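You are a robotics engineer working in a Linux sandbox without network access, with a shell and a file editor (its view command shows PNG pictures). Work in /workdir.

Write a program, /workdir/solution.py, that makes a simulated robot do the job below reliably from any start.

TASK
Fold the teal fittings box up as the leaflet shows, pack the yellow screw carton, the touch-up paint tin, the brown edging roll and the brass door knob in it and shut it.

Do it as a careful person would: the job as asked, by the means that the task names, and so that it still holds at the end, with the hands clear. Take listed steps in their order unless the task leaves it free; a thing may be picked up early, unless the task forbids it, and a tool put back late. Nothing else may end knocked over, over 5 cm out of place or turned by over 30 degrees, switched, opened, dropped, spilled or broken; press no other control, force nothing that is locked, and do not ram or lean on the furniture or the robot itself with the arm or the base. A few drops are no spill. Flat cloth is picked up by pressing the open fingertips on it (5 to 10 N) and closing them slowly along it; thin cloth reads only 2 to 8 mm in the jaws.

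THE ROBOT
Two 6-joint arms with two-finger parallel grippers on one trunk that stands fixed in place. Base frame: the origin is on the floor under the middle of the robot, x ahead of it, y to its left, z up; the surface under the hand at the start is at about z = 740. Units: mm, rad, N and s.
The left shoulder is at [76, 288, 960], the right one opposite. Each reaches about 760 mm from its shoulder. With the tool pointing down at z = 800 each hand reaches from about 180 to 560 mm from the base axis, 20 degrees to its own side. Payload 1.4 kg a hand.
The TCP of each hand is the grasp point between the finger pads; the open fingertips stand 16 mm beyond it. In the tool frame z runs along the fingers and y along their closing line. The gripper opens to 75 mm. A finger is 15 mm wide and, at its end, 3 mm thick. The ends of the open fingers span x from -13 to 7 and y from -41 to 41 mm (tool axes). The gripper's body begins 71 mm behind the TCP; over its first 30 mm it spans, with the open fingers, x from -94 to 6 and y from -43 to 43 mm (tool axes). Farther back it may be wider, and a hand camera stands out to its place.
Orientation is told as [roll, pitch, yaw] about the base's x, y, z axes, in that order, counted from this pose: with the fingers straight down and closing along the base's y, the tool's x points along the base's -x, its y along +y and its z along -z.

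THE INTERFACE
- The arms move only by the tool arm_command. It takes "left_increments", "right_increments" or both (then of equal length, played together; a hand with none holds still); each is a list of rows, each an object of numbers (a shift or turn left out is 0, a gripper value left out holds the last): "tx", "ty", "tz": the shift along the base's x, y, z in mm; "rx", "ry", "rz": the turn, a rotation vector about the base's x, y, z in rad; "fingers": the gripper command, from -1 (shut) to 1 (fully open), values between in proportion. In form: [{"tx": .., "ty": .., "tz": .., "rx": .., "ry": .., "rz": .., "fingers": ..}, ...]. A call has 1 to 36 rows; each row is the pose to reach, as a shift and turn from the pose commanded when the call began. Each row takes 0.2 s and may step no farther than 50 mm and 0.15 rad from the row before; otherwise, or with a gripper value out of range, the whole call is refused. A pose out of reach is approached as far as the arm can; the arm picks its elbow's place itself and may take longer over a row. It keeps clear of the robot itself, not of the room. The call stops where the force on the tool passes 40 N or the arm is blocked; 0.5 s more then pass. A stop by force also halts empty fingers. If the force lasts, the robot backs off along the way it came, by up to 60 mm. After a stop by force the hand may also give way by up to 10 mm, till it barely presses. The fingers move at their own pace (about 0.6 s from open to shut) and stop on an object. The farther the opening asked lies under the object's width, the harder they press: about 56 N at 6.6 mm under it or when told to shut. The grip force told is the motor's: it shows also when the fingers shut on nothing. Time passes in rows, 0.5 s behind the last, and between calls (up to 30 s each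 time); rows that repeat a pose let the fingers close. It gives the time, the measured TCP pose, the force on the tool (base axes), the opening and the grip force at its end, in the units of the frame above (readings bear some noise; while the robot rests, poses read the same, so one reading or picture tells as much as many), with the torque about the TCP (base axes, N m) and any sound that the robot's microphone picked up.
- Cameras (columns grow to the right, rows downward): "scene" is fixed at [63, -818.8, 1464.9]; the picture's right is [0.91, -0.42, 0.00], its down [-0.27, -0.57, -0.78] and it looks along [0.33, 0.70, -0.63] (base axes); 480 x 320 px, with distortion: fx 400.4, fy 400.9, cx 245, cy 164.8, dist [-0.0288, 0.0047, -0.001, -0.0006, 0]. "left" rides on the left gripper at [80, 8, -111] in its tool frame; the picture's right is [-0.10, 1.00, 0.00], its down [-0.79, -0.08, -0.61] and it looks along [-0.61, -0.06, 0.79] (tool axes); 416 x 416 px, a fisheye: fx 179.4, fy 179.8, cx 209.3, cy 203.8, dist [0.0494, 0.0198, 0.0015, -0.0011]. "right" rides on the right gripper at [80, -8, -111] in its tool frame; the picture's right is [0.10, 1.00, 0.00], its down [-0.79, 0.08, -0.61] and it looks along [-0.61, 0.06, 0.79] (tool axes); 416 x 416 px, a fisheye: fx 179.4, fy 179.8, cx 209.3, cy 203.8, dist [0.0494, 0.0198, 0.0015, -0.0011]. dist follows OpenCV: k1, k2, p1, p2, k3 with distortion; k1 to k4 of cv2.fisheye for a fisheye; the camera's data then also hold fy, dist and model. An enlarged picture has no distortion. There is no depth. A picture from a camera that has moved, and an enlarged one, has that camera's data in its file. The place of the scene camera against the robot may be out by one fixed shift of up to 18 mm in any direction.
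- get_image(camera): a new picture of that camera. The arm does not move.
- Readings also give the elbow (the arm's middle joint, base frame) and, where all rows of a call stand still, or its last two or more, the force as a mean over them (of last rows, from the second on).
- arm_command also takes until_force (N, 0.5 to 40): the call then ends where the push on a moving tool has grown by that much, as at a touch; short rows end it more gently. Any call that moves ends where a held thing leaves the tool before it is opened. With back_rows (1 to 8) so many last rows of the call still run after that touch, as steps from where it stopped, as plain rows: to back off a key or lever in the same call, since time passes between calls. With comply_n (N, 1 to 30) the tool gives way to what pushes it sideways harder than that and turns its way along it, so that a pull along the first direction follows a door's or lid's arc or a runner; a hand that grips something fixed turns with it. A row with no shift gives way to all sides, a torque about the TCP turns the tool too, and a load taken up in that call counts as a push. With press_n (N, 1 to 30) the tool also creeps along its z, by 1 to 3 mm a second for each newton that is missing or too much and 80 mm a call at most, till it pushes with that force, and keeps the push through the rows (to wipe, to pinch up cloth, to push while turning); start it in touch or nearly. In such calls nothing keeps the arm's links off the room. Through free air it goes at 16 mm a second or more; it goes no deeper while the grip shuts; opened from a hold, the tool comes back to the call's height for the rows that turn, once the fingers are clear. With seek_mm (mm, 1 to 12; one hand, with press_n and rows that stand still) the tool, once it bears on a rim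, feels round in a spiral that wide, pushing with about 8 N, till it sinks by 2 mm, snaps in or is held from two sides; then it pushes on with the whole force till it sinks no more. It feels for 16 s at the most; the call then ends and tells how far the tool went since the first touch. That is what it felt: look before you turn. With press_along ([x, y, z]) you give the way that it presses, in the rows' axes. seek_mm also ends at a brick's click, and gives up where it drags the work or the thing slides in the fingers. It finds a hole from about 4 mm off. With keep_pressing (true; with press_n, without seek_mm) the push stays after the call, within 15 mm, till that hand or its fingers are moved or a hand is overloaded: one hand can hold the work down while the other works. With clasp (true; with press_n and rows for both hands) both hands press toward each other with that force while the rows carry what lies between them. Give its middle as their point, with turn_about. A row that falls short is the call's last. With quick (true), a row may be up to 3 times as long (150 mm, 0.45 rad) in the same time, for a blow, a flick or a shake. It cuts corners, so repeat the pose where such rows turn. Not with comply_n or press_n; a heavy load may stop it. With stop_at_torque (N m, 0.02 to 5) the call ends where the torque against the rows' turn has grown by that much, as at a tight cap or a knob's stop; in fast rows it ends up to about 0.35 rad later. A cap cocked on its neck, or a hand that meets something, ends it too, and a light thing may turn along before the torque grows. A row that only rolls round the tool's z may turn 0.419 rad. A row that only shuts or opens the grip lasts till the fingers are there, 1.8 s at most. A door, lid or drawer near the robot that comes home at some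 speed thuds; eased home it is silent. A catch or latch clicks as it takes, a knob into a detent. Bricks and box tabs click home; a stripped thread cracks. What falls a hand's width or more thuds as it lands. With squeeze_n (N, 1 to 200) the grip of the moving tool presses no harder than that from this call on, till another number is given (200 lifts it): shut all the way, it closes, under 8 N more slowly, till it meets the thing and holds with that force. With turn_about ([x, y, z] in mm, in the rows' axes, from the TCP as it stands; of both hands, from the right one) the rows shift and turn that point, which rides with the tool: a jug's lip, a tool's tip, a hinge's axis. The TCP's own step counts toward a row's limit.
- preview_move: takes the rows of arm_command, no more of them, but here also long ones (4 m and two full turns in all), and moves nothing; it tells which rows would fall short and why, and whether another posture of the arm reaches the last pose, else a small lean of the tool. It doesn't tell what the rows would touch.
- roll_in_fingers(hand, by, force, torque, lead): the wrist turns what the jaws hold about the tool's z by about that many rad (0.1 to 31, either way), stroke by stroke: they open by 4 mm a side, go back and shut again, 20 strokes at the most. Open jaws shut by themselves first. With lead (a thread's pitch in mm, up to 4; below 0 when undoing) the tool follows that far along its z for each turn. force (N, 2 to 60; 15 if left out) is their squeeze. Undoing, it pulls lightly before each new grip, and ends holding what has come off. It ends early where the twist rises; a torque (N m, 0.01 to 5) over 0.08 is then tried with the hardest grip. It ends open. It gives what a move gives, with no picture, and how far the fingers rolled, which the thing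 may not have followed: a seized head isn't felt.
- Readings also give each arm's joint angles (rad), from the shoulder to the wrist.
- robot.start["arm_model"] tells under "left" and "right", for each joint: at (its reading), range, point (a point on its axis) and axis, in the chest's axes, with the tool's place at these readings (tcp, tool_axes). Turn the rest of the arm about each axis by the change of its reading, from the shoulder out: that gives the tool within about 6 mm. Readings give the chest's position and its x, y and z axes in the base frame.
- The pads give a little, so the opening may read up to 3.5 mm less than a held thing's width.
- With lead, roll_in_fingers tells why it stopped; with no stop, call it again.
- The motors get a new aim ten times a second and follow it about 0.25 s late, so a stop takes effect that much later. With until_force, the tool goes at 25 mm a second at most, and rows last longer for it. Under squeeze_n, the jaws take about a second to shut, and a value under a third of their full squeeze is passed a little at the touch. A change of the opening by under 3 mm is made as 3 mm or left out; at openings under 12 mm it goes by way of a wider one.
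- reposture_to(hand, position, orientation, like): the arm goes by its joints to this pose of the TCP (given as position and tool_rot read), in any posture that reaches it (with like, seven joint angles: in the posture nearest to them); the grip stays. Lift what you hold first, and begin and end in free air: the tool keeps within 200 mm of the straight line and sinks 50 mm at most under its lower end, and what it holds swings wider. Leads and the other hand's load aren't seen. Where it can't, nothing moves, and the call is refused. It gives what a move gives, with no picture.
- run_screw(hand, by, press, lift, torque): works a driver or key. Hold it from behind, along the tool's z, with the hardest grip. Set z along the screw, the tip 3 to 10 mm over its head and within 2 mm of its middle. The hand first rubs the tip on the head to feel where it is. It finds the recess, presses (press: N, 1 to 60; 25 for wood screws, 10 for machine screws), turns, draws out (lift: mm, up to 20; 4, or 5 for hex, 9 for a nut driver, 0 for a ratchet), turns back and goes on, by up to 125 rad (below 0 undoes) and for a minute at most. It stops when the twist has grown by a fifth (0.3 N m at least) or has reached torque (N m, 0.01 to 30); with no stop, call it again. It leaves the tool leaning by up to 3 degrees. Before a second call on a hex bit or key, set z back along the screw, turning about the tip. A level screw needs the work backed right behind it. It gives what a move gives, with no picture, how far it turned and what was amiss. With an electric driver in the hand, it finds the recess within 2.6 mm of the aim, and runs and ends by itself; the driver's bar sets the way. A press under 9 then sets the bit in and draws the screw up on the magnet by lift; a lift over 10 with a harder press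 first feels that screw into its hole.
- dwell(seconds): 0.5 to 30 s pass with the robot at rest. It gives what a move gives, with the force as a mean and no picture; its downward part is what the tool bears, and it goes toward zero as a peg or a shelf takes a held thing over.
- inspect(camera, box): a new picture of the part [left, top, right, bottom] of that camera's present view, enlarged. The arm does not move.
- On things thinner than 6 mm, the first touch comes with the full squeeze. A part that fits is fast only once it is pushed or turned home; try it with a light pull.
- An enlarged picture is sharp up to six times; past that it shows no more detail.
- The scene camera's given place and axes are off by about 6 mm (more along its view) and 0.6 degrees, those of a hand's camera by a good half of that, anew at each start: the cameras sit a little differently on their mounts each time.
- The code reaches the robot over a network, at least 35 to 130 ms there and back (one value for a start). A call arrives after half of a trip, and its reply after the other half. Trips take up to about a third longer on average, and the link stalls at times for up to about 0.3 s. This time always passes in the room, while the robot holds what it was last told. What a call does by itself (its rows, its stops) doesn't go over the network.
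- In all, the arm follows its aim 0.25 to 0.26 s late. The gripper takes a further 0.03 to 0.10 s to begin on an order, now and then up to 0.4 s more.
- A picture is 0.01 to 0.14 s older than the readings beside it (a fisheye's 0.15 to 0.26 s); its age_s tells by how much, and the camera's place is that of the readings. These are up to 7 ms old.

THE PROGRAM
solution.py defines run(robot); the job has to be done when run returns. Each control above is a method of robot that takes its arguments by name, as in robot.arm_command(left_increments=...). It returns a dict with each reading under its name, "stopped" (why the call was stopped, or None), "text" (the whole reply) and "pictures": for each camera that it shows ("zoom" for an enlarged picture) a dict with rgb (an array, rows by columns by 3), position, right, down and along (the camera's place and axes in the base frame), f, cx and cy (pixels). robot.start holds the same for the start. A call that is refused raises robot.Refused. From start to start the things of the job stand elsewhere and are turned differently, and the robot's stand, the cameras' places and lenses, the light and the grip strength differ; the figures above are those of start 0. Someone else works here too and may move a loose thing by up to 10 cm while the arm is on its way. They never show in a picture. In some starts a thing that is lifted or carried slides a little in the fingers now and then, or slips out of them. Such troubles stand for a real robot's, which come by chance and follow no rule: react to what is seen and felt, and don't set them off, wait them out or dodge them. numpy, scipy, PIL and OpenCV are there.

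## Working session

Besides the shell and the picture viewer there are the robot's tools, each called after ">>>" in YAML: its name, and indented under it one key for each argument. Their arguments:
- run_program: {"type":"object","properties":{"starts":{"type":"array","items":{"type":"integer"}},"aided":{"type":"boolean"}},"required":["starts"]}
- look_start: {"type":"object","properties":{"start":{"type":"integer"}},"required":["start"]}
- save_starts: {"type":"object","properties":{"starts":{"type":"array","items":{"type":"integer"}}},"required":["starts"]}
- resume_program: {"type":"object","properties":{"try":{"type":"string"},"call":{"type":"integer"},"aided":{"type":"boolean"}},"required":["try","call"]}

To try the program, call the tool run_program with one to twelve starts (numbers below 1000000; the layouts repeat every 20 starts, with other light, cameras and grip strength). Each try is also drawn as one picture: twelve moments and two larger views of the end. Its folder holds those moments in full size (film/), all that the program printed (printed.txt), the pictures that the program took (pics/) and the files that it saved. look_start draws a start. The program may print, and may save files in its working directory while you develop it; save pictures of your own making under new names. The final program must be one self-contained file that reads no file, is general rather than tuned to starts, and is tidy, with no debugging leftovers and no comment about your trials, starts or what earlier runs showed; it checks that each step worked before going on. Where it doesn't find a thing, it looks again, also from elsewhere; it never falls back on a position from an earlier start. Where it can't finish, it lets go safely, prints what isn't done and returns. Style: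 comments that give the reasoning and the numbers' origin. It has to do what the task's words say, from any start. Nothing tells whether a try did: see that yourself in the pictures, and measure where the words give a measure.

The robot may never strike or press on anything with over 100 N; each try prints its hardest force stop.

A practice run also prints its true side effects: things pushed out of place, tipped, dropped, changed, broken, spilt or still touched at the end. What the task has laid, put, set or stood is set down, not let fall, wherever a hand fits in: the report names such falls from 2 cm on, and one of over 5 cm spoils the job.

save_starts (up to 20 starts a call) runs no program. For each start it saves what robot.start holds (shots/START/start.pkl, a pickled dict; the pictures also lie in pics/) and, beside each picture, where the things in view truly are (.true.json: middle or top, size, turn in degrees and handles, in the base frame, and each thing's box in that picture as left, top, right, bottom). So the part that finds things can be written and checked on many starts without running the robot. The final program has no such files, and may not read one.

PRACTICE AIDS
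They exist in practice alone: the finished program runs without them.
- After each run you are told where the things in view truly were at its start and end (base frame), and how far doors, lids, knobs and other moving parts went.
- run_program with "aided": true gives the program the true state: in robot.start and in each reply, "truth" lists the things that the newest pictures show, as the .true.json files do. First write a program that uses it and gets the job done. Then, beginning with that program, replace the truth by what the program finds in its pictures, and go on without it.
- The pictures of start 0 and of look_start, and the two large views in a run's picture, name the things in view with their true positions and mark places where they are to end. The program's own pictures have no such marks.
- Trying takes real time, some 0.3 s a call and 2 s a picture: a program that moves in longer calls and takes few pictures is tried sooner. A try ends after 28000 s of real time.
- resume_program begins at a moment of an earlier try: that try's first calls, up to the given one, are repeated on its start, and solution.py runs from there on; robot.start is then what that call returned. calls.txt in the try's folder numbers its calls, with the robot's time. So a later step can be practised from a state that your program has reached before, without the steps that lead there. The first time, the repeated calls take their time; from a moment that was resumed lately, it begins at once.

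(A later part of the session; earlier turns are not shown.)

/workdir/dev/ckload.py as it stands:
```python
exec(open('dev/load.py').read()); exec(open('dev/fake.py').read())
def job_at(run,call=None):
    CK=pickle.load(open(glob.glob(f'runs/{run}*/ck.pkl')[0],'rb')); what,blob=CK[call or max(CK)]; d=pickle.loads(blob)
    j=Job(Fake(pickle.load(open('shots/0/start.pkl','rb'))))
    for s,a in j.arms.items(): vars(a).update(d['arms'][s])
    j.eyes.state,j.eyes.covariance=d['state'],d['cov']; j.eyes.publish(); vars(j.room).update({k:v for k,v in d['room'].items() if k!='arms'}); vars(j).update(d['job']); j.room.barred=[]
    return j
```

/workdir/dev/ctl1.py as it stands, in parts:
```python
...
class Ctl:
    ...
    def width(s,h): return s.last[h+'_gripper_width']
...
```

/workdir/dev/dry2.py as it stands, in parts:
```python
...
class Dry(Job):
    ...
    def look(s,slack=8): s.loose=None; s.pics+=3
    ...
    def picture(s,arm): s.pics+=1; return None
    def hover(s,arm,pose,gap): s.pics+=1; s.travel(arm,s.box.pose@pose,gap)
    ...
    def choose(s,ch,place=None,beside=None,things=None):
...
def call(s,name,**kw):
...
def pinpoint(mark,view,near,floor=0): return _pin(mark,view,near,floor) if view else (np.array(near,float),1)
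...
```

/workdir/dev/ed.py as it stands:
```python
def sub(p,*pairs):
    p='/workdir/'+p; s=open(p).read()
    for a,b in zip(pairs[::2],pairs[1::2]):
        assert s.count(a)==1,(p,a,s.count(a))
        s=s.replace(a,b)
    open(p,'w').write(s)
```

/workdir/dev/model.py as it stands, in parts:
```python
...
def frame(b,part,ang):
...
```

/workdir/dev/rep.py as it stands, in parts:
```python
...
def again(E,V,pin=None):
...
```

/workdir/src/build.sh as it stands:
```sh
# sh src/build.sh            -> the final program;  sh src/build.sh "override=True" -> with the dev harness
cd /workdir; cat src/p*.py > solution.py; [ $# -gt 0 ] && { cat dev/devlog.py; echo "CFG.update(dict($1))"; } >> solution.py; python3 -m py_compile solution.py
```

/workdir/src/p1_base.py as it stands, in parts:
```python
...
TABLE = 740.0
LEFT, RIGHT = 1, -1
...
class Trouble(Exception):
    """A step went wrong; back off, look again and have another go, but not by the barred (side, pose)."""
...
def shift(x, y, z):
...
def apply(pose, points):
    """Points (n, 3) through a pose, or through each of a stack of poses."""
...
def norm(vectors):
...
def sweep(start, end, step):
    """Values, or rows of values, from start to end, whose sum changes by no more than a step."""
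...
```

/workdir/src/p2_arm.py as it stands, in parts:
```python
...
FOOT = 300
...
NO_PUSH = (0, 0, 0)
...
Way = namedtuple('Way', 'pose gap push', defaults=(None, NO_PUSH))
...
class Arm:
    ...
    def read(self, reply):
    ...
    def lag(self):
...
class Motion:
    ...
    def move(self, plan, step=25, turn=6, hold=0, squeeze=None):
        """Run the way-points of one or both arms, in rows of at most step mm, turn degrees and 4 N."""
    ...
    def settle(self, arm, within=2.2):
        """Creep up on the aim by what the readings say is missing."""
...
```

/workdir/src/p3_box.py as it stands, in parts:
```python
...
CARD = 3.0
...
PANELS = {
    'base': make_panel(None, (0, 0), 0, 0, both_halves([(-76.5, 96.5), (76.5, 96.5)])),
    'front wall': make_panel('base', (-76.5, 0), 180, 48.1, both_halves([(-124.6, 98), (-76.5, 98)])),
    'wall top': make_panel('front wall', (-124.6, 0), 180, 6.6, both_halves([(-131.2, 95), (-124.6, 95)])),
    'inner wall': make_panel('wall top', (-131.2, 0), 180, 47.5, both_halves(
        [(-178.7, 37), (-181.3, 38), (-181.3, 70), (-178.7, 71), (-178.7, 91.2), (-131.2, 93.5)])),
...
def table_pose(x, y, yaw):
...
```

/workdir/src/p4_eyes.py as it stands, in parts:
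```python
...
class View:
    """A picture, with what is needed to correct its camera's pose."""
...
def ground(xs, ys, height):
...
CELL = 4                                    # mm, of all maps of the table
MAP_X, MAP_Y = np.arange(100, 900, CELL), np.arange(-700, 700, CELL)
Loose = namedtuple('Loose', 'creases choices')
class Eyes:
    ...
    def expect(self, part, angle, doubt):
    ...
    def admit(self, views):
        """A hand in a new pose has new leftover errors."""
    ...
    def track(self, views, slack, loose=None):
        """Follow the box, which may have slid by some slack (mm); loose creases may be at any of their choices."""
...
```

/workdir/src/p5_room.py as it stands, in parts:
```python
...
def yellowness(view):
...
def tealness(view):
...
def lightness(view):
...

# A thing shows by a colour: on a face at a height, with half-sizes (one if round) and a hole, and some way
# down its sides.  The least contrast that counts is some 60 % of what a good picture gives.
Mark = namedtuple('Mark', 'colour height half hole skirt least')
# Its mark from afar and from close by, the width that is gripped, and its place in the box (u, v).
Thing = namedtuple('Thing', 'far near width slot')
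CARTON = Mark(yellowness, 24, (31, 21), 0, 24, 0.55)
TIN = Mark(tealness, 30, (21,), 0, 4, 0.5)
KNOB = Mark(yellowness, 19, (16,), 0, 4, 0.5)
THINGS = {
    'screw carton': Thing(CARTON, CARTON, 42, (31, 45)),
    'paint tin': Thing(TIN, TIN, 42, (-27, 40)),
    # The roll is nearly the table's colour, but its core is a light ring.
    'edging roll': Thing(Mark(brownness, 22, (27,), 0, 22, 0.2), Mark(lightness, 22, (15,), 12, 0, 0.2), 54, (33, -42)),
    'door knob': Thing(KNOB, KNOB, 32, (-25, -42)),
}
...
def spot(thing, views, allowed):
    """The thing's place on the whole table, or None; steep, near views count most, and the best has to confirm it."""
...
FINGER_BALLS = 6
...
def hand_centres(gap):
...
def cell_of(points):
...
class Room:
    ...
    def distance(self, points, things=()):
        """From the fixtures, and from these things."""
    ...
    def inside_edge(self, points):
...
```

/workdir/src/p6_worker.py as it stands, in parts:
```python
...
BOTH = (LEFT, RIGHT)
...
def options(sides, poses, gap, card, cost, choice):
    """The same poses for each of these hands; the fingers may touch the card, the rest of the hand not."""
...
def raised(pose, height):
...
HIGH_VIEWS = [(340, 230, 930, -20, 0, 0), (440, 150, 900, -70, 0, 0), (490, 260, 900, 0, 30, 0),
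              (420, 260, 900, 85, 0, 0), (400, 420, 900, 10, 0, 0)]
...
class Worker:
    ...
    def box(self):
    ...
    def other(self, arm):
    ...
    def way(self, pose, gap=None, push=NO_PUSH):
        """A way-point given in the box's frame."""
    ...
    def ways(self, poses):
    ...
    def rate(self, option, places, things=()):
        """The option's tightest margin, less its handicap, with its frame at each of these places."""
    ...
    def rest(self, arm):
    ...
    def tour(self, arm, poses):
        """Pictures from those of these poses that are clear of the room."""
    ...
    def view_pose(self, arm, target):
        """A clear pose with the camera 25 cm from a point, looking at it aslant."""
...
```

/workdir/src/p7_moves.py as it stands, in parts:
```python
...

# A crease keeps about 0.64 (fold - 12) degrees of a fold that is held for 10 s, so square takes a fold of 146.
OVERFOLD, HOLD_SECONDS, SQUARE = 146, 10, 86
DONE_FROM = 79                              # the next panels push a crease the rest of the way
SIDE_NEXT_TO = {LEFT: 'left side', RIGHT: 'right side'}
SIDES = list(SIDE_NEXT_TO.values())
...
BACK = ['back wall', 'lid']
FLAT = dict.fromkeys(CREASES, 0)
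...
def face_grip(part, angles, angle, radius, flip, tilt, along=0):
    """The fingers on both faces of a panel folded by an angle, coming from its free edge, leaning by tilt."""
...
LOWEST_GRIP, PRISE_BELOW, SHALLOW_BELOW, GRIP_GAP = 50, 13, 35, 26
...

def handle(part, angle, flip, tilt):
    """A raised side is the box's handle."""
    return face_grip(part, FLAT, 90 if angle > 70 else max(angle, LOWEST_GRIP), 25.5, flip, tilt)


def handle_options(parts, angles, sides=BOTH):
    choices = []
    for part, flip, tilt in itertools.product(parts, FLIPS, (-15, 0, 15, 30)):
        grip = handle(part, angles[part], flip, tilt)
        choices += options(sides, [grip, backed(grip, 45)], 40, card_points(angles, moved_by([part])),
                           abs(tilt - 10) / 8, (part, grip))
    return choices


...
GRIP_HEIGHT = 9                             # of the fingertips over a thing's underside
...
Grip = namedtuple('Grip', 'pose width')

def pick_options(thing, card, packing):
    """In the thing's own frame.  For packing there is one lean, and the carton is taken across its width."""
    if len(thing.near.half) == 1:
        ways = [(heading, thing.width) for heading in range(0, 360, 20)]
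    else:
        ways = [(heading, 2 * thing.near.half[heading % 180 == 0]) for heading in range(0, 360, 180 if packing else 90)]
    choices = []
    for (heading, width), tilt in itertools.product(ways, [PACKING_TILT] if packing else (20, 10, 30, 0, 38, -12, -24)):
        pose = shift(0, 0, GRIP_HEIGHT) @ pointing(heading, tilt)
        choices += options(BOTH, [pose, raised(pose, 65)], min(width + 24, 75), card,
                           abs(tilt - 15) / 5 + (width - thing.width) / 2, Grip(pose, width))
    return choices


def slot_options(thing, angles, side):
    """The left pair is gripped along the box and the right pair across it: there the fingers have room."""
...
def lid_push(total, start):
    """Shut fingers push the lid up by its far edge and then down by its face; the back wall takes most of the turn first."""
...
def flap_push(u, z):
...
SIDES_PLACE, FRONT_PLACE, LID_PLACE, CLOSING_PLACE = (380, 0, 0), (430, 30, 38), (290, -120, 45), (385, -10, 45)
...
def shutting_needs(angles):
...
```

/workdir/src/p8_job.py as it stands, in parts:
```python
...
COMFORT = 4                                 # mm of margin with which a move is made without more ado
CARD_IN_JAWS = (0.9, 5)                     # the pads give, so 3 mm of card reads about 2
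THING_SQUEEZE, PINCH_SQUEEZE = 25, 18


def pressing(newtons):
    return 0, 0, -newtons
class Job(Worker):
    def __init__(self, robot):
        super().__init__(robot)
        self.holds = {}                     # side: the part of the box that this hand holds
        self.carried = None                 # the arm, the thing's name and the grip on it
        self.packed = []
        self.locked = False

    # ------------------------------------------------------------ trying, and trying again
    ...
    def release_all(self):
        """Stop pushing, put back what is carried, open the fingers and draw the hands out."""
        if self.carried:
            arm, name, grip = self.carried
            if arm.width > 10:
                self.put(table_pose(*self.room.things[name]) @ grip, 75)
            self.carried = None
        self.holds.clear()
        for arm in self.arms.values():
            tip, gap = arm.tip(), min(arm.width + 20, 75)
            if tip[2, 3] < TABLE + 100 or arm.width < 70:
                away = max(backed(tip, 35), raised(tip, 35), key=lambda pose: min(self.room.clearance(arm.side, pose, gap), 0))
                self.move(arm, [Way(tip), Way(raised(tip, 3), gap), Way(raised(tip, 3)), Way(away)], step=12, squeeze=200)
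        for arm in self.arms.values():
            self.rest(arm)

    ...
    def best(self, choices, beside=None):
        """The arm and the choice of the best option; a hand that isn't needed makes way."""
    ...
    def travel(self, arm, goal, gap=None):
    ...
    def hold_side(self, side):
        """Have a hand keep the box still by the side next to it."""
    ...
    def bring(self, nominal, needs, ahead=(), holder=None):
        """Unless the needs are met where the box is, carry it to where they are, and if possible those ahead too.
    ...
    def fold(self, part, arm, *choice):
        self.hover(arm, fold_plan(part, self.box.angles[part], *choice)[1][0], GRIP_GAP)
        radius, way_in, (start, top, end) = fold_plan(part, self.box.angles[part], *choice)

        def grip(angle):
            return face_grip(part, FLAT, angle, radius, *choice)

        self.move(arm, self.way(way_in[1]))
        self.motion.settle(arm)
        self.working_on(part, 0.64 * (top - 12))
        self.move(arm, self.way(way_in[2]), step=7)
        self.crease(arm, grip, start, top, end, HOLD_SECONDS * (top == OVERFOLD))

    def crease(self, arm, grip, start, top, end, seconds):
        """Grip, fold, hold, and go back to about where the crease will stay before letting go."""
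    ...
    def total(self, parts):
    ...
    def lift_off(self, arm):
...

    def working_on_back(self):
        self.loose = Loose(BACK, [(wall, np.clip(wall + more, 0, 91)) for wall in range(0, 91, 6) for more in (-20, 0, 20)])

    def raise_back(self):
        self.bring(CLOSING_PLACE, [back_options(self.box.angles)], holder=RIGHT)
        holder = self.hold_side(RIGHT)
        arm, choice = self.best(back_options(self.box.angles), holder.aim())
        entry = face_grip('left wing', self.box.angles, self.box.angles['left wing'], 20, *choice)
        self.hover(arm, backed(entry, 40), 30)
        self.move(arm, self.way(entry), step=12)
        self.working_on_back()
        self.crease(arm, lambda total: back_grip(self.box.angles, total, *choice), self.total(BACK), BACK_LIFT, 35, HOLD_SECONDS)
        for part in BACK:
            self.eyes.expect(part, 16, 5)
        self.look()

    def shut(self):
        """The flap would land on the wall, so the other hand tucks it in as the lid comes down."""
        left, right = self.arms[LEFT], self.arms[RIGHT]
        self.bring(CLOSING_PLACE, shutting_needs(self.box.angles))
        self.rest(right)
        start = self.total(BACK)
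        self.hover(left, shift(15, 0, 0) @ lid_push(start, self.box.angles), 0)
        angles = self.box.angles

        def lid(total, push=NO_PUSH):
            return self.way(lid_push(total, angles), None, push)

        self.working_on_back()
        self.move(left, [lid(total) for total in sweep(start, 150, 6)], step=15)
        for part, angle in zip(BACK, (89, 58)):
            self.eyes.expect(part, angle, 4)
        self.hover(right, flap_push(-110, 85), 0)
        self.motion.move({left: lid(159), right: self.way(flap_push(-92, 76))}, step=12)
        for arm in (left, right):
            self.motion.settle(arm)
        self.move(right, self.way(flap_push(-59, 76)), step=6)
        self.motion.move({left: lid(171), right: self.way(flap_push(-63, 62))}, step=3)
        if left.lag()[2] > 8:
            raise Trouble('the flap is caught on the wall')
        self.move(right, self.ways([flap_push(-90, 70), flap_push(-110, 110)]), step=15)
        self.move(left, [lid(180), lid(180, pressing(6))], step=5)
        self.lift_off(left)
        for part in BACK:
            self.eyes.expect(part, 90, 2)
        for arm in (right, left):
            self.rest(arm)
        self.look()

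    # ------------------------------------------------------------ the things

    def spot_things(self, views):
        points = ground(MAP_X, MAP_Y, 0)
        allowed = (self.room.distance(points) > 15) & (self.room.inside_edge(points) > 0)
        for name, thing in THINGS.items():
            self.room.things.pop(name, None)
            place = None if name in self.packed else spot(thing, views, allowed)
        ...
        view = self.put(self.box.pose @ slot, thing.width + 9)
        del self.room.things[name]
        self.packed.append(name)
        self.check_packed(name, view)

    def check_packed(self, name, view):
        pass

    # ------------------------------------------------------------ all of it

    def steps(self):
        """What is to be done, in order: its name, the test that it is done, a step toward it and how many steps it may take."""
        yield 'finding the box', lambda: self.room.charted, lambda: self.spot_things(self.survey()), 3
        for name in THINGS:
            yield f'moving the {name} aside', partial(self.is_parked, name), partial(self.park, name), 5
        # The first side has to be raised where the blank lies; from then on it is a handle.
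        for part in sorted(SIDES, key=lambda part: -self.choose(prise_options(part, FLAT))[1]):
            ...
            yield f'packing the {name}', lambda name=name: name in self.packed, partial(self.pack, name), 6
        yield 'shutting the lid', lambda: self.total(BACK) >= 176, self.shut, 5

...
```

View /tmp/m.png

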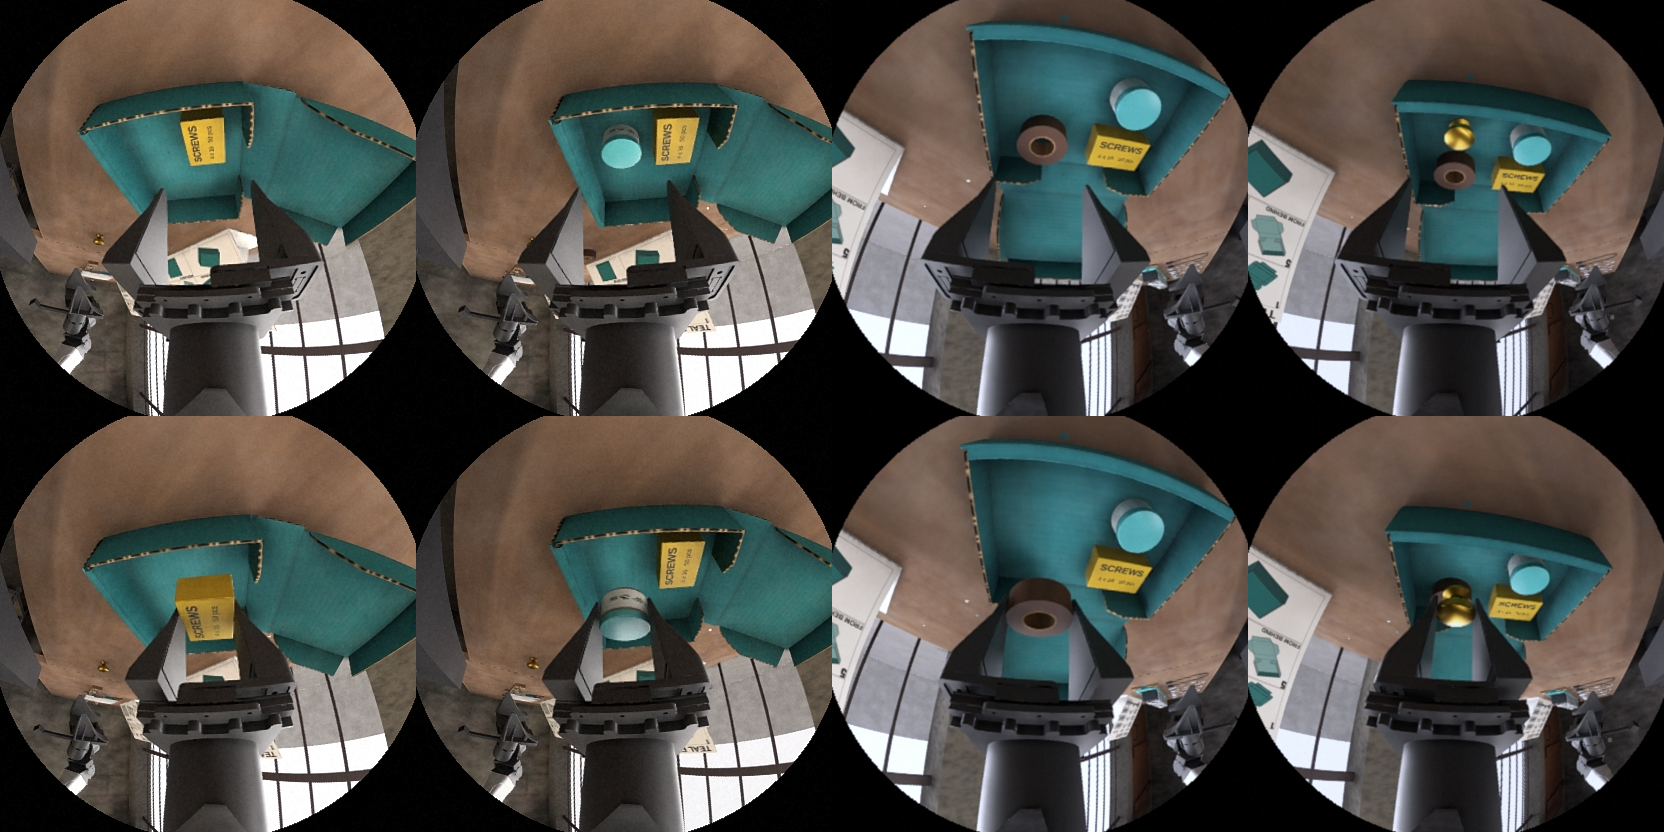

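```bash
cd /workdir && cat > /tmp/e.py <<'E'
exec(open('dev/ed.py').read())
sub('src/p5_room.py',
'''# A thing shows by a colour:''','''def redness(view):
    """All four things have far more red in them than the card."""
    return np.log(view.rgb[..., 0] + 10)


# A thing shows by a colour:''')
sub('src/p7_moves.py',
'''def handle(part, angle, flip, tilt):
    """A raised side is the box's handle."""
    return face_grip(part, FLAT, 90 if angle > 70 else max(angle, LOWEST_GRIP), 25.5, flip, tilt)
''','''def handle(part, angles, flip, tilt):
    """A raised side is the box's handle.  It stays as the grip leaves it, and has to lean out for the wing to pass."""
    angle = 87 if angles[part] > 70 else max(angles[part], LOWEST_GRIP)
    off_the_lid = -40 * PANELS[part].hinge[0, 0] * (angles['back wall'] > 60)
    return face_grip(part, FLAT, angle, 25.5, flip, tilt, off_the_lid)
''',
"handle(part, angles[part], flip, tilt)","handle(part, angles, flip, tilt)",
'''# A crease keeps about 0.64 (fold - 12) degrees of a fold that is held for 10 s, so square takes a fold of 146.
OVERFOLD, HOLD_SECONDS, SQUARE = 146, 10, 86
''','''# A crease keeps about 0.64 (fold - 12) degrees of a fold that is held for 10 s, so square takes a fold of 146.
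OVERFOLD, HOLD_SECONDS, SQUARE = 146, 10, 86
WING_SECONDS = 25                           # a wing under 83 degrees would land on the side; the longer hold adds 3
''',
'''def pick_options(thing, card, packing):
    """In the thing's own frame.  For packing there is one lean, and the carton is taken across its width."""
''','''def pick_options(thing, card, packing):
    """In the thing's own frame.  For packing there is one lean, and the carton is taken across its width."""
    walls = card[card[:, 2] > GRIP_HEIGHT]
''',
'''        choices += options(BOTH, [pose, raised(pose, 65)], min(width + 24, 75), card,
                           abs(tilt - 15) / 5 + (width - thing.width) / 2, Grip(pose, width))
''','''        gap = min(width + 24, 75)
        cramped = 8 - norm(apply(pose, hand_centres(gap)[:FINGER_BALLS])[:, None] - walls).min(initial=8)
        choices += options(BOTH, [pose, raised(pose, 65)], gap, card,
                           abs(tilt - 15) / 5 + (width - thing.width) / 2 + 5 * cramped, Grip(pose, width))
''')
s=open('src/p8_job.py').read()
a=s.index("    def working_on_back(self):"); b=s.index("    def raise_back(self):")
s=s[:a]+'''    def working_on_back(self, lid_angles):
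        self.loose = Loose(BACK, list(itertools.product(range(0, 91, 9), lid_angles)))

'''+s[b:]
a=s.index("    def shut(self):"); b=s.index("    # ------------------------------------------------------------ all of it")
s=s[:a]+'''    def shut(self):
        """The flap would land on the wall, so the other hand tucks it in as the lid comes down."""
        left, right = self.arms[LEFT], self.arms[RIGHT]
        if self.wing_caught:
            for side in BOTH:
                self.hold_side(side)
            self.wing_caught = False
        self.bring(CLOSING_PLACE, shutting_needs(self.box.angles))
        self.rest(right)
        start = self.total(BACK)
        self.hover(left, shift(15, 0, 0) @ lid_push(start, self.box.angles), 0)
        angles = self.box.angles

        def lid(total, push=NO_PUSH):
            return self.way(lid_push(total, angles), None, push)

        # The wings reach the sides with the lid at 39 degrees.  One that catches slides the box, so look soon after.
        self.working_on_back(range(0, 91, 10))
        self.wing_caught = True
        self.move(left, [lid(total) for total in sweep(start, max(start, 142), 6)], step=15)
        for part, angle in zip(BACK, (89, max(start, 142) - 90)):
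            self.eyes.expect(part, angle, 4)
        self.hover(right, flap_push(-110, 85), 0)
        if self.total(BACK) < 134:
            raise Trouble('a wing is caught on the side')
        self.wing_caught = False
        self.motion.move({left: lid(159), right: self.way(flap_push(-92, 76))}, step=12)
        for arm in (left, right):
            self.motion.settle(arm)
        self.move(right, self.way(flap_push(-59, 76)), step=6)
        self.motion.move({left: lid(171), right: self.way(flap_push(-63, 62))}, step=3)
        if left.lag()[2] > 8:
            raise Trouble('the flap is caught on the wall')
        self.move(right, self.ways([flap_push(-90, 70), flap_push(-110, 110)]), step=15)
        self.move(left, [lid(180), lid(180, pressing(6))], step=5)
        self.lift_off(left)
        for part in BACK:
            self.eyes.expect(part, 90, 2)
        for arm in (right, left):
            self.rest(arm)
        self.look()

    # ------------------------------------------------------------ the things

    def spot_things(self, views):
        points = ground(MAP_X, MAP_Y, 0)
        card = np.ones(points.shape[:2], np.uint8)
        card[cell_of(self.box.points())] = 0
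        allowed = ((self.room.distance(points) > 15) & (self.room.inside_edge(points) > 0)
                   & (CELL * distance_transform_edt(card) > 12))
        for name, thing in THINGS.items():
            self.room.things.pop(name, None)
            place = None if name in self.packed else spot(thing, views, allowed)
            if place is not None:
                self.room.things[name] = place
                allowed = allowed & (norm(points[..., :2] - place[:2]) > 40)

    def slot_place(self, name):
        return np.array([*apply(self.box.pose, [*THINGS[name].slot, 0])[:2], self.box.place[2] + 90])

    def is_inside(self, place):
        return self.locked and (abs(apply(np.linalg.inv(self.box.pose), [*place[:2], TABLE])[:2]) < INSIDE).all()

    def sighting(self, name, view, near):
        """How clearly the thing shows near a place (1 is just enough), and where."""
        thing = THINGS[name]
        mark, floor = (thing.far._replace(colour=redness, least=0.4), CARD) if self.is_inside(near) else (thing.near, 0)
        place, contrast = pinpoint(mark, view, near, floor)
        place[2] = near[2] + (place[2] - near[2] + 90) % 180 - 90
        return contrast / mark.least, place

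    def locate(self, name, arm, near):
        """Make sure by a picture from this hand that the thing is near a place."""
        view = self.picture(arm)
        self.eyes.admit([view])
        clearness, place = self.sighting(name, view, near)
        self.room.things.pop(name, None)
        if clearness < 1:
            raise Trouble('it is not where it should be')
        self.room.things[name] = place
        return place

    def find_thing(self, name):
        """Look into the box and over the table, with one hand and then with the other as well."""
        views = []
        for arm in sorted(self.arms.values(), key=lambda arm: -arm.side * THINGS[name].slot[1]):
            self.rest(self.other(arm))
            if self.locked:
                self.travel(arm, self.view_pose(arm, apply(self.box.pose, [0, 0, 20])), 75)
                view = self.picture(arm)
                self.eyes.track([view], 5)
                for clearness, place in sorted((self.sighting(name, view, self.slot_place(other)) for other in THINGS),
                                               key=lambda found: -found[0]):
                    if clearness > 1 and self.is_inside(place) and all(
                            norm((place - self.slot_place(other))[:2]) > 30 for other in self.packed):
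                        self.room.things[name] = place
                        return
            views += self.tour(arm, HIGH_VIEWS)
            self.eyes.admit(views)
            self.spot_things(views)
            if name in self.room.things:
                return
        raise Trouble('it is not to be seen')

    def others(self, name):
        return [other for other in self.room.things if other != name]

    def pick_choices(self, name, packing):
        card = apply(np.linalg.inv(table_pose(*self.room.things[name])), self.box.points())
        return pick_options(THINGS[name], card, packing)

    def packing_grip(self, name):
        return self.choose(self.pick_choices(name, True), self.room.things[name], things=self.others(name))

    def pick(self, name, option):
        arm, (grip, width), expected = self.arms[option.side], option.choice, self.room.things[name]
        self.rest(self.other(arm))
        self.travel(arm, table_pose(*expected) @ raised(grip, 65), option.gap)
        place = self.locate(name, arm, expected)
        if norm((place - expected)[:2]) > 22:
            raise Trouble('it has been moved')
        pose = table_pose(*place) @ grip
        self.move(arm, Way(raised(pose, 32)))
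        self.motion.settle(arm)
        self.move(arm, Way(pose), step=12)
        self.move(arm, Way(pose, 0), hold=6, squeeze=THING_SQUEEZE)
        # A thing that has fallen on its side is narrower, and still fits under the lid.
        if not EMPTY_BELOW < arm.width < width + 4:
            raise Trouble(f'the fingers read {arm.width:.1f} mm, not its width')
        self.carried = arm, name, grip

    def put(self, pose, gap):
        """Set the carried thing down from right over its place, and take the hand away upward."""
        arm = self.carried[0]
        self.motion.settle(arm)
        self.move(arm, Way(pose), step=8, hold=1)
        self.carried = None
        if arm.width < EMPTY_BELOW:
            raise Trouble('it has slipped out of the fingers')
        self.move(arm, [Way(pose, gap), Way(pose), Way(pose), Way(raised(pose, 50)), Way(raised(pose, 70), 75)],
                  step=12, squeeze=200)

    def is_parked(self, name):
        if name not in self.room.things:
            return False
        return abs(self.room.things[name][1]) > 360 and self.packing_grip(name)[1] > COMFORT

    def parking_plan(self, name, option):
        """The score of the best parking spot for this grip, the grip and the spot."""
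        start, others = self.room.things[name], self.others(name)
        spots = ground(np.arange(340, 521, 20), np.arange(400, 521, 20) * option.side, 0).reshape(-1, 3)
        # The thing is set down with the fingers facing away from the arm's foot, as is easiest to take it again.
        facing = np.arctan2(-option.choice.pose[1, 0], -option.choice.pose[0, 0])
        turn = np.degrees(np.arctan2(spots[:, 1] - FOOT * option.side, spots[:, 0] - 60) - facing) - start[2]
        spots[:, 2] = start[2] + (turn + 180) % 360 - 180
        paths = np.linspace(start, spots, 7)
        margins = np.min([self.rate(option, paths.reshape(-1, 3)).reshape(7, -1).min(0),
                          self.rate(option, [start], others).repeat(len(spots)), self.room.inside_edge(spots) - 50,
                          self.room.distance(spots, others) - 65, self.room.bare[cell_of(spots)] - 25], 0)
        scores = np.minimum(margins, 15) - norm(spots[:, :2] - start[:2]) / 25
        return scores.max(), option, spots[scores.argmax()]

    def park(self, name):
        """The box needs the middle of the table, so the thing waits at the side; it is carried as low as it can be."""
        if name not in self.room.things:
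            return self.find_thing(name)
        start, others = self.room.things[name], self.others(name)
        choices = [option for option in self.pick_choices(name, False) if self.rate(option, [start], others)[0] > -20]
        if not choices:
            raise Trouble('it is out of reach')
        _, option, goal = max((self.parking_plan(name, option) for option in choices), key=lambda plan: plan[0])
        arm, grip = self.arms[option.side], option.choice.pose
        self.pick(name, option)
        path, card = np.linspace(self.room.things[name], goal, 12), self.box.points()
        crossed = card[norm(card[:, None, :2] - path[:, :2]).min(1) < 40, 2].max(initial=TABLE) - TABLE
        height = max(crossed + 9, 9 if self.room.distance(path[1:], others).min() > 45 else 42)
        self.move(arm, [Way(pose) for pose in raised(table_pose(*path.T) @ grip, height)], step=20)
        self.put(table_pose(*goal) @ grip, 75)
        self.locate(name, arm, goal)

    def pack(self, name):
        if name not in self.room.things:
            return self.find_thing(name)
        thing, (option, rating) = THINGS[name], self.packing_grip(name)
        place = self.room.things[name]
        # A thing that has fallen into the box is left there if it lies in its place or can't be got at.
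        if not self.is_inside(place) or (norm((place - self.slot_place(name))[:2]) > 10 and rating > -10):
            if rating < -10:
                return self.park(name)
            slots = slot_options(thing, self.box.angles, option.side)
            self.bring(CLOSING_PLACE, [slots])
            arm, slot = self.best(slots)
            self.pick(name, option)
            self.hover(arm, raised(slot, 62), None)
            self.put(self.box.pose @ slot, thing.width + 9)
            self.locate(name, arm, self.slot_place(name))
        del self.room.things[name]
        self.packed.append(name)

'''+s[b:]
open('src/p8_job.py','w').write(s)
sub('src/p8_job.py',
'''        self.working_on_back()
        self.crease(arm, lambda total''','''        self.working_on_back((0, 10, 20, 30))
        self.crease(arm, lambda total''',
"        self.locked = False\n","        self.locked = self.wing_caught = False\n",
"THING_SQUEEZE, PINCH_SQUEEZE = 25, 18\n","THING_SQUEEZE, PINCH_SQUEEZE = 25, 18\nEMPTY_BELOW = 10                            # the fingers' reading with no thing between them\nINSIDE = (62, 85)                           # how far from the box's middle (u, v) a thing's middle can lie in it\n",
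'''            if arm.width > 10:
                self.put(table_pose(*self.room.things[name]) @ grip, 75)
            self.carried = None
''','''            if arm.width > EMPTY_BELOW:
                pose = table_pose(*self.room.things[name]) @ grip
                self.travel(arm, raised(pose, 65))
                self.put(pose, 75)
            else:
                del self.room.things[name]
            self.carried = None
''',
'''        self.carried = None
        if arm.width < EMPTY_BELOW:
            raise Trouble('it has slipped out of the fingers')
''','''        if arm.width < EMPTY_BELOW:
            raise Trouble('it has slipped out of the fingers')
        self.carried = None
''',
"        self.crease(arm, grip, start, top, end, HOLD_SECONDS * (top == OVERFOLD))\n",
"        self.crease(arm, grip, start, top, end, (top == OVERFOLD) * (WING_SECONDS if 'wing' in part else HOLD_SECONDS))\n",
"self.total(BACK) >= 176","self.total(BACK) >= 173")
E
python3 /tmp/e.py && sh src/build.sh && cat dev/load.py dev/dry2.py dev/fake.py
```

```text
import glob,pickle,json,sys,os,time
for _f in sorted(glob.glob('/workdir/src/p*.py')): exec(compile(open(_f).read(),_f,'exec'))
np.set_printoptions(precision=1,suppress=True,linewidth=200)
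"""dry run of the real program on logged rooms, ideal robot and perception"""
exec(open('dev/rep.py').read()); exec(open('dev/fake.py').read())
D=pickle.load(open('/tmp/D.pkl','rb'))
VERB=len(sys.argv)>1
class Dry(Job):
    def survey(s):
        V,E=D[s.run]; H=[v for i,v in enumerate(V[:24]) if i%12<5]
        for a in s.arms.values(): s.motion.get_in_step(a)
        s.eyes.expect_place(E.box.place,1); s.room.chart(H,E.box); s.room.charted=True
        for a in s.arms.values(): s.rest(a)
        return H
    def look(s,slack=8): s.loose=None; s.pics+=3
    def find_box(s): pass
    def picture(s,arm): s.pics+=1; return None
    def hover(s,arm,pose,gap): s.pics+=1; s.travel(arm,s.box.pose@pose,gap)
    def grip_card(s,arm,pose): s.move(arm,s.way(pose,0),step=5,hold=4)
    def choose(s,ch,place=None,beside=None,things=None):
        o,r=Job.choose(s,ch,place,beside,things)
        if place is None: s.rat.append((round(r),s.what[-20:],o.choice))
        return o,r
    def bring(s,*a,**k):
        p=s.box.place.copy(); Job.bring(s,*a,**k)
        if norm(p-s.box.place)>1: s.moves.append(s.what.replace('folding the ','')[:12]+str(s.box.place.round().astype(int).tolist()))
    def until(s,what,*a): s.what=what; Job.until(s,what,*a)
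def watch(tr,gaps):
    j=J[0]; B={k:balls(k,tr[k],40) for k in tr}
    for k in tr:
        if any(sys._getframe(i).f_code.co_name in('prise','press','lift_off') for i in range(4,8)) or not j.room.charted or norm(tr[k][0,:3,3]-tr[k][-1,:3,3])<1e-6: continue
        c=j.room.clearance(k,tr[k],30).min()
        if c<-8: j.warn.append((j.what[-16:],k,'room',round(c)))
        g=gap_between(B[k][0][:,6:],B[k][1][6:],j.box.points(moved_by(j.loose.creases) if j.loose else ()),0).min()
        if g<-2:
            P=j.box.points(moved_by(j.loose.creases) if j.loose else ()); d=norm(B[k][0][:,6:,None]-P)-B[k][1][6:,None]; a,b,c=np.unravel_index(d.argmin(),d.shape)
            j.warn.append((j.what[-16:],k,'card',round(g),f'{sys._getframe(4).f_code.co_name}/{sys._getframe(7).f_code.co_name} row {a}/{len(d)} ball {b+6} at {apply(np.linalg.inv(j.box.pose),P[c]).round()}'))
    g=gap_between(B[1][0],B[1][1],*B[-1][:2]).min()
    if g<3: j.warn.append((j.what[-16:],'arms',round(g)))
_call=Motion.call
def call(s,name,**kw):
    r=_call(s,name,**kw); j=J[0]
    for a in s.arms.values():
        if a.gap==0 and kw.get('squeeze_n')==25 and a.name+'_increments' in kw: a.fw=[t.width for n,t in THINGS.items() if n in j.what][0]
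        if a.gap==0 and kw.get('squeeze_n')==13: a.fw=60
        if a.gap==0 and kw.get('squeeze_n')==14: a.fw=13
        if a.gap>0: a.fw=None
        if getattr(a,'fw',None): a.width=a.fw
    if 'locking' in j.what: s.clicks+=1
    return r
Motion.call=call; Eyes.admit=lambda s,v:None
_pin=pinpoint
def pinpoint(mark,view,near,floor=0): return _pin(mark,view,near,floor) if view else (np.array(near,float),1)
for run in ['039_start'+a for a in sys.argv[1:]] or D:
    st=pickle.load(open(f'runs/{run}/log.pkl','rb'))[0]; r=Fake(st); j=Dry(r); J=[j]; j.run=run; j.rat=[]; j.moves=[]; j.warn=[]; j.pics=0; j.what=''; r.watch=watch; t0=time.time()
    j.eyes.state[17:]=0; j.eyes.publish(); FRICTION[:]=0
    try:
        for s in j.steps(): j.until(*s)
    except GiveUp as e: print('GIVEUP',e)
    print(run[4:],'calls',r.n,'pics',j.pics,'t',round(r.s['t']),'cpu',round(time.time()-t0),*j.moves)
    print('   low',[x for x in j.rat if x[0]<(12 if VERB else 3)]); print('   warn',*sorted(set(j.warn),key=str)[:6],sep='\n     ')
    if VERB: print(j.room.things)
"""ideal robot for dry runs"""
class Fake:
    class Refused(Exception): pass
    def __init__(s,st):
        s.start=st; s.s=dict(st,text='',stopped=None); s.n=0; s.notes=[]
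        s.c={k:make_pose(Rotation.from_euler('xyz',st[h+'_tool_rot']).as_matrix(),st[h+'_position'])@DOWN for k,h in SIDE_NAME.items()}
        s.watch=None
    def rep(s):
        s.n+=1
        for k,h in SIDE_NAME.items():
            T=s.c[k]@DOWN; s.s[h+'_position']=list(T[:3,3]); s.s[h+'_tool_rot']=list(Rotation.from_matrix(T[:3,:3]).as_euler('xyz'))
        return dict(s.s)
    def reposture_to(s,hand,position,orientation,**k):
        s.c[1 if hand=='left' else -1]=make_pose(Rotation.from_euler('xyz',orientation).as_matrix(),position)@DOWN; return s.rep()
    def arm_command(s,**kw):
        tr={k:[s.c[k]] for k in SIDE_NAME}; gaps={k:[s.s[h+'_gripper_width']] for k,h in SIDE_NAME.items()}
        for k,h in SIDE_NAME.items():
            rows=kw.get(h+'_increments')
            if not rows: continue
            assert len(rows)<=36; T0=s.c[k]
            for r in rows:
                T=make_pose(Rotation.from_rotvec([r['r'+x] for x in 'xyz']).as_matrix()@T0[:3,:3],T0[:3,3]+[r['t'+x] for x in 'xyz'])
                d,w=difference(tr[k][-1],T); assert norm(d)<=50 and norm(w)<=0.15
                tr[k].append(T)
                if 'fingers' in r: s.s[h+'_gripper_width']=(r['fingers']+1)*37.5
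                gaps[k].append(s.s[h+'_gripper_width'])
            s.c[k]=T
        n=max(map(len,tr.values())); s.s['t']+=0.2*n+0.3
        if s.watch: s.watch({k:np.array(v+v[-1:]*(n-len(v)))@TIP for k,v in tr.items()},{k:v+v[-1:]*(n-len(v)) for k,v in gaps.items()})
        return s.rep()
    def inspect(s,**k): r=s.rep(); r['pictures']={'zoom':s.start['pictures']['scene']}; return r
    def __getattr__(s,n): return lambda **k: s.rep()
```

```bash
cd /workdir && cat > /tmp/e.py <<'E'
exec(open('dev/ed.py').read())
s=open('src/p8_job.py').read()
a=s.index("    def spot_things(self, views):"); b=s.index("    def slot_place(self, name):")
s=s[:a]+'''    def spot_things(self, views):
        """Look all over the table for the things whose place isn't known."""
        points = ground(MAP_X, MAP_Y, 0)
        allowed = (self.room.distance(points) > 15) & (self.room.inside_edge(points) > 0)
        if self.locked:
            card = np.ones(allowed.shape, np.uint8)
            card[cell_of(self.box.points())] = 0
            allowed &= CELL * distance_transform_edt(card) > 12
        for name, thing in THINGS.items():
            if name not in self.room.things and name not in self.packed:
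                place = spot(thing, views, allowed & (self.room.distance(points, self.room.things) > 6))
                if place is not None:
                    self.room.things[name] = place

'''+s[b:]
open('src/p8_job.py','w').write(s)
sub('src/p8_job.py','''            arm, name, grip = self.carried
            if arm.width''','''            arm, name, grip = self.carried
            self.motion.call('dwell', seconds=1)        # if it has slipped out, the fingers need that long to meet
            if arm.width''')
sub('dev/dry2.py',"    def picture(s,arm): s.pics+=1; return None\n","    def picture(s,arm): s.pics+=1; return None\n    def sighting(s,name,view,near): return 2,np.array(near,float)\n",
"if a.gap==0 and kw.get('squeeze_n')==14","if a.gap==0 and kw.get('squeeze_n')==18")
E
python3 /tmp/e.py && sh src/build.sh && cat > /tmp/a.py <<'E'
exec(open('dev/ckload.py').read())
T,P=pickle.load(open(glob.glob('runs/050*/tracks.pkl')[0],'rb'))
class A: pass
for n in (755,761,774,789,802):
    j=job_at('050',max(n,761)); pic,g,(side,q,sense),tr=P[n]; a=j.arms[side]; a.joints,a.sense=q,sense
    v=View(pic,g,a); j.eyes.admit([v])
    print(n)
    for name in THINGS:
        out=[]
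        for other in THINGS:
            c,p=j.sighting(name,v,j.slot_place(other)); out.append('%.1f@%s'%(c,(p-j.slot_place(other)).round().astype(int)))
        print('  ',name,*out)
E
python3 /tmp/a.py
```

```text
755
   screw carton 0.9@[ 17 -27  82] 0.5@[31 -7 78] 1.6@[ 22 -22   4] 0.9@[ 29 -13 -28]
   paint tin 0.7@[19 -8 44] 0.5@[31  7 44] 1.6@[ 23 -20  44] 0.7@[ 24 -19  44]
   edging roll 0.7@[ 22 -23  44] 0.4@[31 -6 44] 1.1@[ 23 -22  44] 0.6@[ 4 31 44]
   door knob 0.7@[22 -9 44] 0.5@[30 11 44] 0.8@[-14  28  44] 0.6@[ 20 -17  44]
761
   screw carton 2.5@[ 4 -4  0] 0.7@[22 23 64] 1.0@[-23  22   4] 0.5@[  3   6 -88]
   paint tin 2.0@[-5  6 44] 0.5@[-24  20  44] 0.4@[-24 -11  44] 0.5@[  3 -31  44]
   edging roll 2.4@[ 11 -10  44] 0.5@[-15   4  44] 0.7@[-24  21  44] 0.4@[-1  2 44]
   door knob 1.7@[ 1 10 44] 0.5@[-17  27  44] 0.4@[ -6 -24  44] 0.6@[  4 -31  44]
774
   screw carton 2.7@[ 18 -10  -2] 1.3@[ 14 -16   0] 1.1@[-19  25   0] 1.1@[-25  19   0]
   paint tin 2.2@[-6  5 44] 1.9@[ 5 -6 44] 0.4@[-25 -14  44] 0.4@[-9  2 44]
   edging roll 2.7@[14 -7 44] 1.3@[  9 -14  44] 0.8@[-21  24  44] 0.9@[-24  21  44]
   door knob 1.8@[ 4 12 44] 1.2@[16 -7 44] 0.4@[ -3 -22  44] 0.4@[  2 -18  44]
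789
   screw carton 3.0@[ 3  6 -1] 1.0@[-4  7 -1] 1.5@[ 6 13  3] 2.2@[-26 -17 -83]
   paint tin 2.5@[-6  6 45] 1.7@[ 2  2 45] 1.4@[ 3 -4 45] 0.4@[-20   7  45]
   edging roll 2.1@[-1 11 45] 1.3@[-4  8 45] 1.7@[11 13 45] 1.0@[-21 -24  45]
   door knob 2.2@[-3 27 45] 1.4@[-7 10 45] 1.3@[22  1 45] 0.3@[31 -5 45]
802
   screw carton 2.6@[ 3  5 -1] 1.0@[ -4   0 -89] 1.6@[ 8 16  7] 1.5@[-12   5   3]
   paint tin 2.6@[-7  3 45] 1.5@[ 3  1 45] 1.8@[ 1 -6 45] 1.9@[-8 -1 45]
   edging roll 2.1@[-4 10 45] 1.2@[-2  5 45] 1.8@[12 14 45] 1.4@[-11   4  45]
   door knob 2.1@[-2 28 45] 1.1@[-3 14 45] 1.4@[18 -4 45] 2.9@[ 3  3 45]
```

```bash
cd /workdir && cat > /tmp/e.py <<'E'
exec(open('dev/ed.py').read())
sub('src/p5_room.py',
'''def redness(view):
    """All four things have far more red in them than the card."""
    return np.log(view.rgb[..., 0] + 10)
''','''def teal_lightness(view):
    """The tin's lid is a paler teal than the card."""
    teal = view.warmth < -0.05
    return np.where(teal, lightness(view), np.median(lightness(view)[teal]))
''',
'''# Its mark from afar and from close by, the width that is gripped, and its place in the box (u, v).
Thing = namedtuple('Thing', 'far near width slot')
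''','''# Its mark from afar, from close by and in the box, the width that is gripped, and its place in the box (u, v).
Thing = namedtuple('Thing', 'far near boxed width slot')
''',
'''    'screw carton': Thing(CARTON, CARTON, 42, (31, 45)),
    'paint tin': Thing(TIN, TIN, 42, (-27, 40)),
''','''    'screw carton': Thing(CARTON, CARTON, CARTON, 42, (31, 45)),
    'paint tin': Thing(TIN, TIN, TIN._replace(colour=teal_lightness, least=0.3), 42, (-27, 40)),
''',
'''Thing(Mark(brownness, 22, (27,), 0, 22, 0.2), Mark(lightness, 22, (15,), 12, 0, 0.2), 54, (33, -42)),
    'door knob': Thing(KNOB, KNOB, 32, (-25, -42)),''','''Thing(ROLL_FACE, Mark(lightness, 22, (15,), 12, 0, 0.2), ROLL_FACE._replace(least=0.35), 54, (33, -42)),
    'door knob': Thing(KNOB, KNOB, KNOB, 32, (-25, -42)),''',
"THINGS = {\n","ROLL_FACE = Mark(brownness, 22, (27,), 0, 22, 0.2)\nTHINGS = {\n")
sub('src/p8_job.py',"(thing.far._replace(colour=redness, least=0.4), CARD)","(thing.boxed, CARD)")
E
python3 /tmp/e.py && sh src/build.sh && python3 /tmp/a.py
```

```text
755
   screw carton 0.9@[ 17 -27  70] 0.3@[31  1 12] 0.9@[-30  11  66] 0.7@[ 4 31 -8]
   paint tin 0.7@[-24   4  44] 0.7@[-9 23 44] 0.3@[ 7 18 44] 0.3@[  9 -24  44]
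   edging roll 0.3@[ 15 -28  44] 0.1@[30 11 44] 0.2@[-28  15  44] 0.1@[-5 31 44]
   door knob 0.9@[ 22 -10  44] 0.7@[31  7 44] 0.6@[ 9 12 44] 0.6@[-9 30 44]
761
   screw carton 1.6@[ 5 -5  0] 0.3@[ 23  22 -64] 0.5@[-24  21   0] 0.1@[  3  31 -40]
   paint tin 0.4@[-20  22  44] 0.7@[-15  23  44] 0.4@[-18  -4  44] 0.4@[ 1 16 44]
   edging roll 0.0@[-17  27  44] 0.0@[-7 10 44] 0.0@[-2 21 44] 0.0@[ -4 -27  44]
   door knob 0.9@[-7 17 44] 0.0@[-27  16  44] 0.0@[22 23 44] 0.0@[ -4 -25  44]
774
   screw carton 1.5@[ 7 -4  2] 0.2@[ 22  23 -18] 0.4@[-21  24   0] 0.0@[ -9 -26 -52]
   paint tin 0.7@[-2 15 44] 2.4@[ 5 -6 44] 0.5@[-25 -14  44] 0.5@[-9  3 44]
   edging roll 0.0@[-15  28  44] 0.0@[17 27 44] 0.0@[-31   4  44] 0.0@[-11 -30  44]
   door knob 0.9@[-7 17 44] 0.0@[24 21 44] 0.0@[21 10 44] 0.0@[ -2 -25  44]
789
   screw carton 1.7@[ 2  7 -1] 0.3@[21 24 13] 0.0@[ -4 -14 -87] 0.0@[ 25 -19   5]
   paint tin 1.0@[-6  9 45] 2.7@[ 2  1 45] 1.1@[ 6 -3 45] 0.6@[-18   9  45]
   edging roll 0.0@[ -3 -23  45] 0.0@[-12   4  45] 0.5@[ 3  4 45] 0.0@[13 19 45]
   door knob 0.9@[  8 -23  45] 0.1@[17 27 45] 0.1@[ 8  6 45] 0.0@[27  9 45]
802
   screw carton 1.5@[ 3  7 -3] 0.3@[22 23 13] 0.4@[-24 -18 -87] 0.5@[ -6 -10 -87]
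   paint tin 0.8@[-8  7 45] 2.5@[ 3  1 45] 1.4@[ 4 -5 45] 0.6@[-31  -1  45]
   edging roll 0.0@[-30   4  45] 0.0@[ 8 -8 45] 0.5@[ 4  2 45] 0.1@[16  5 45]
   door knob 1.0@[  6 -27  45] 0.3@[31  7 45] 0.2@[ 4  5 45] 1.6@[ 0  1 45]
```

```bash
cd /workdir && cat > /tmp/e.py <<'E'
exec(open('dev/ed.py').read())
sub('src/p5_room.py',
"colour=teal_lightness, least=0.3","colour=teal_lightness, least=0.42",
"ROLL_FACE._replace(least=0.35), 54, (33, -42)),","\n                         ROLL_FACE._replace(colour=drabness, least=0.45), 54, (33, -42)),",
'''def teal_lightness(view):''','''def drabness(view):
    """Neither teal nor yellow."""
    return (1 - tealness(view)) * (1 - yellowness(view))


def teal_lightness(view):''', "0.2), \n","0.2),\n")
E
python3 /tmp/e.py && sh src/build.sh && python3 /tmp/a.py | grep -E "^[0-9]|roll"; sh src/build.sh "override=False,resume=('050',802),troubles=4,verbose=True"
```

```text
755
   edging roll 0.2@[22 22 44] 0.1@[-28 -12  44] 0.4@[28  1 44] 0.7@[ 18 -19  44]
761
   edging roll 0.3@[19 25 44] 0.1@[11 29 44] 0.1@[-23  22  44] 0.3@[  3 -31  44]
774
   edging roll 0.3@[ 19 -15  44] 0.2@[-3 15 44] 0.4@[ 29 -13  44] 0.0@[  7 -29  44]
789
   edging roll 0.1@[14 -3 45] 0.1@[ 8  9 45] 2.0@[ 6  6 45] 0.3@[22 23 45]
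802
   edging roll 0.2@[27 17 45] 0.1@[ 9  7 45] 1.9@[ 6  6 45] 0.6@[23 22 45]
```

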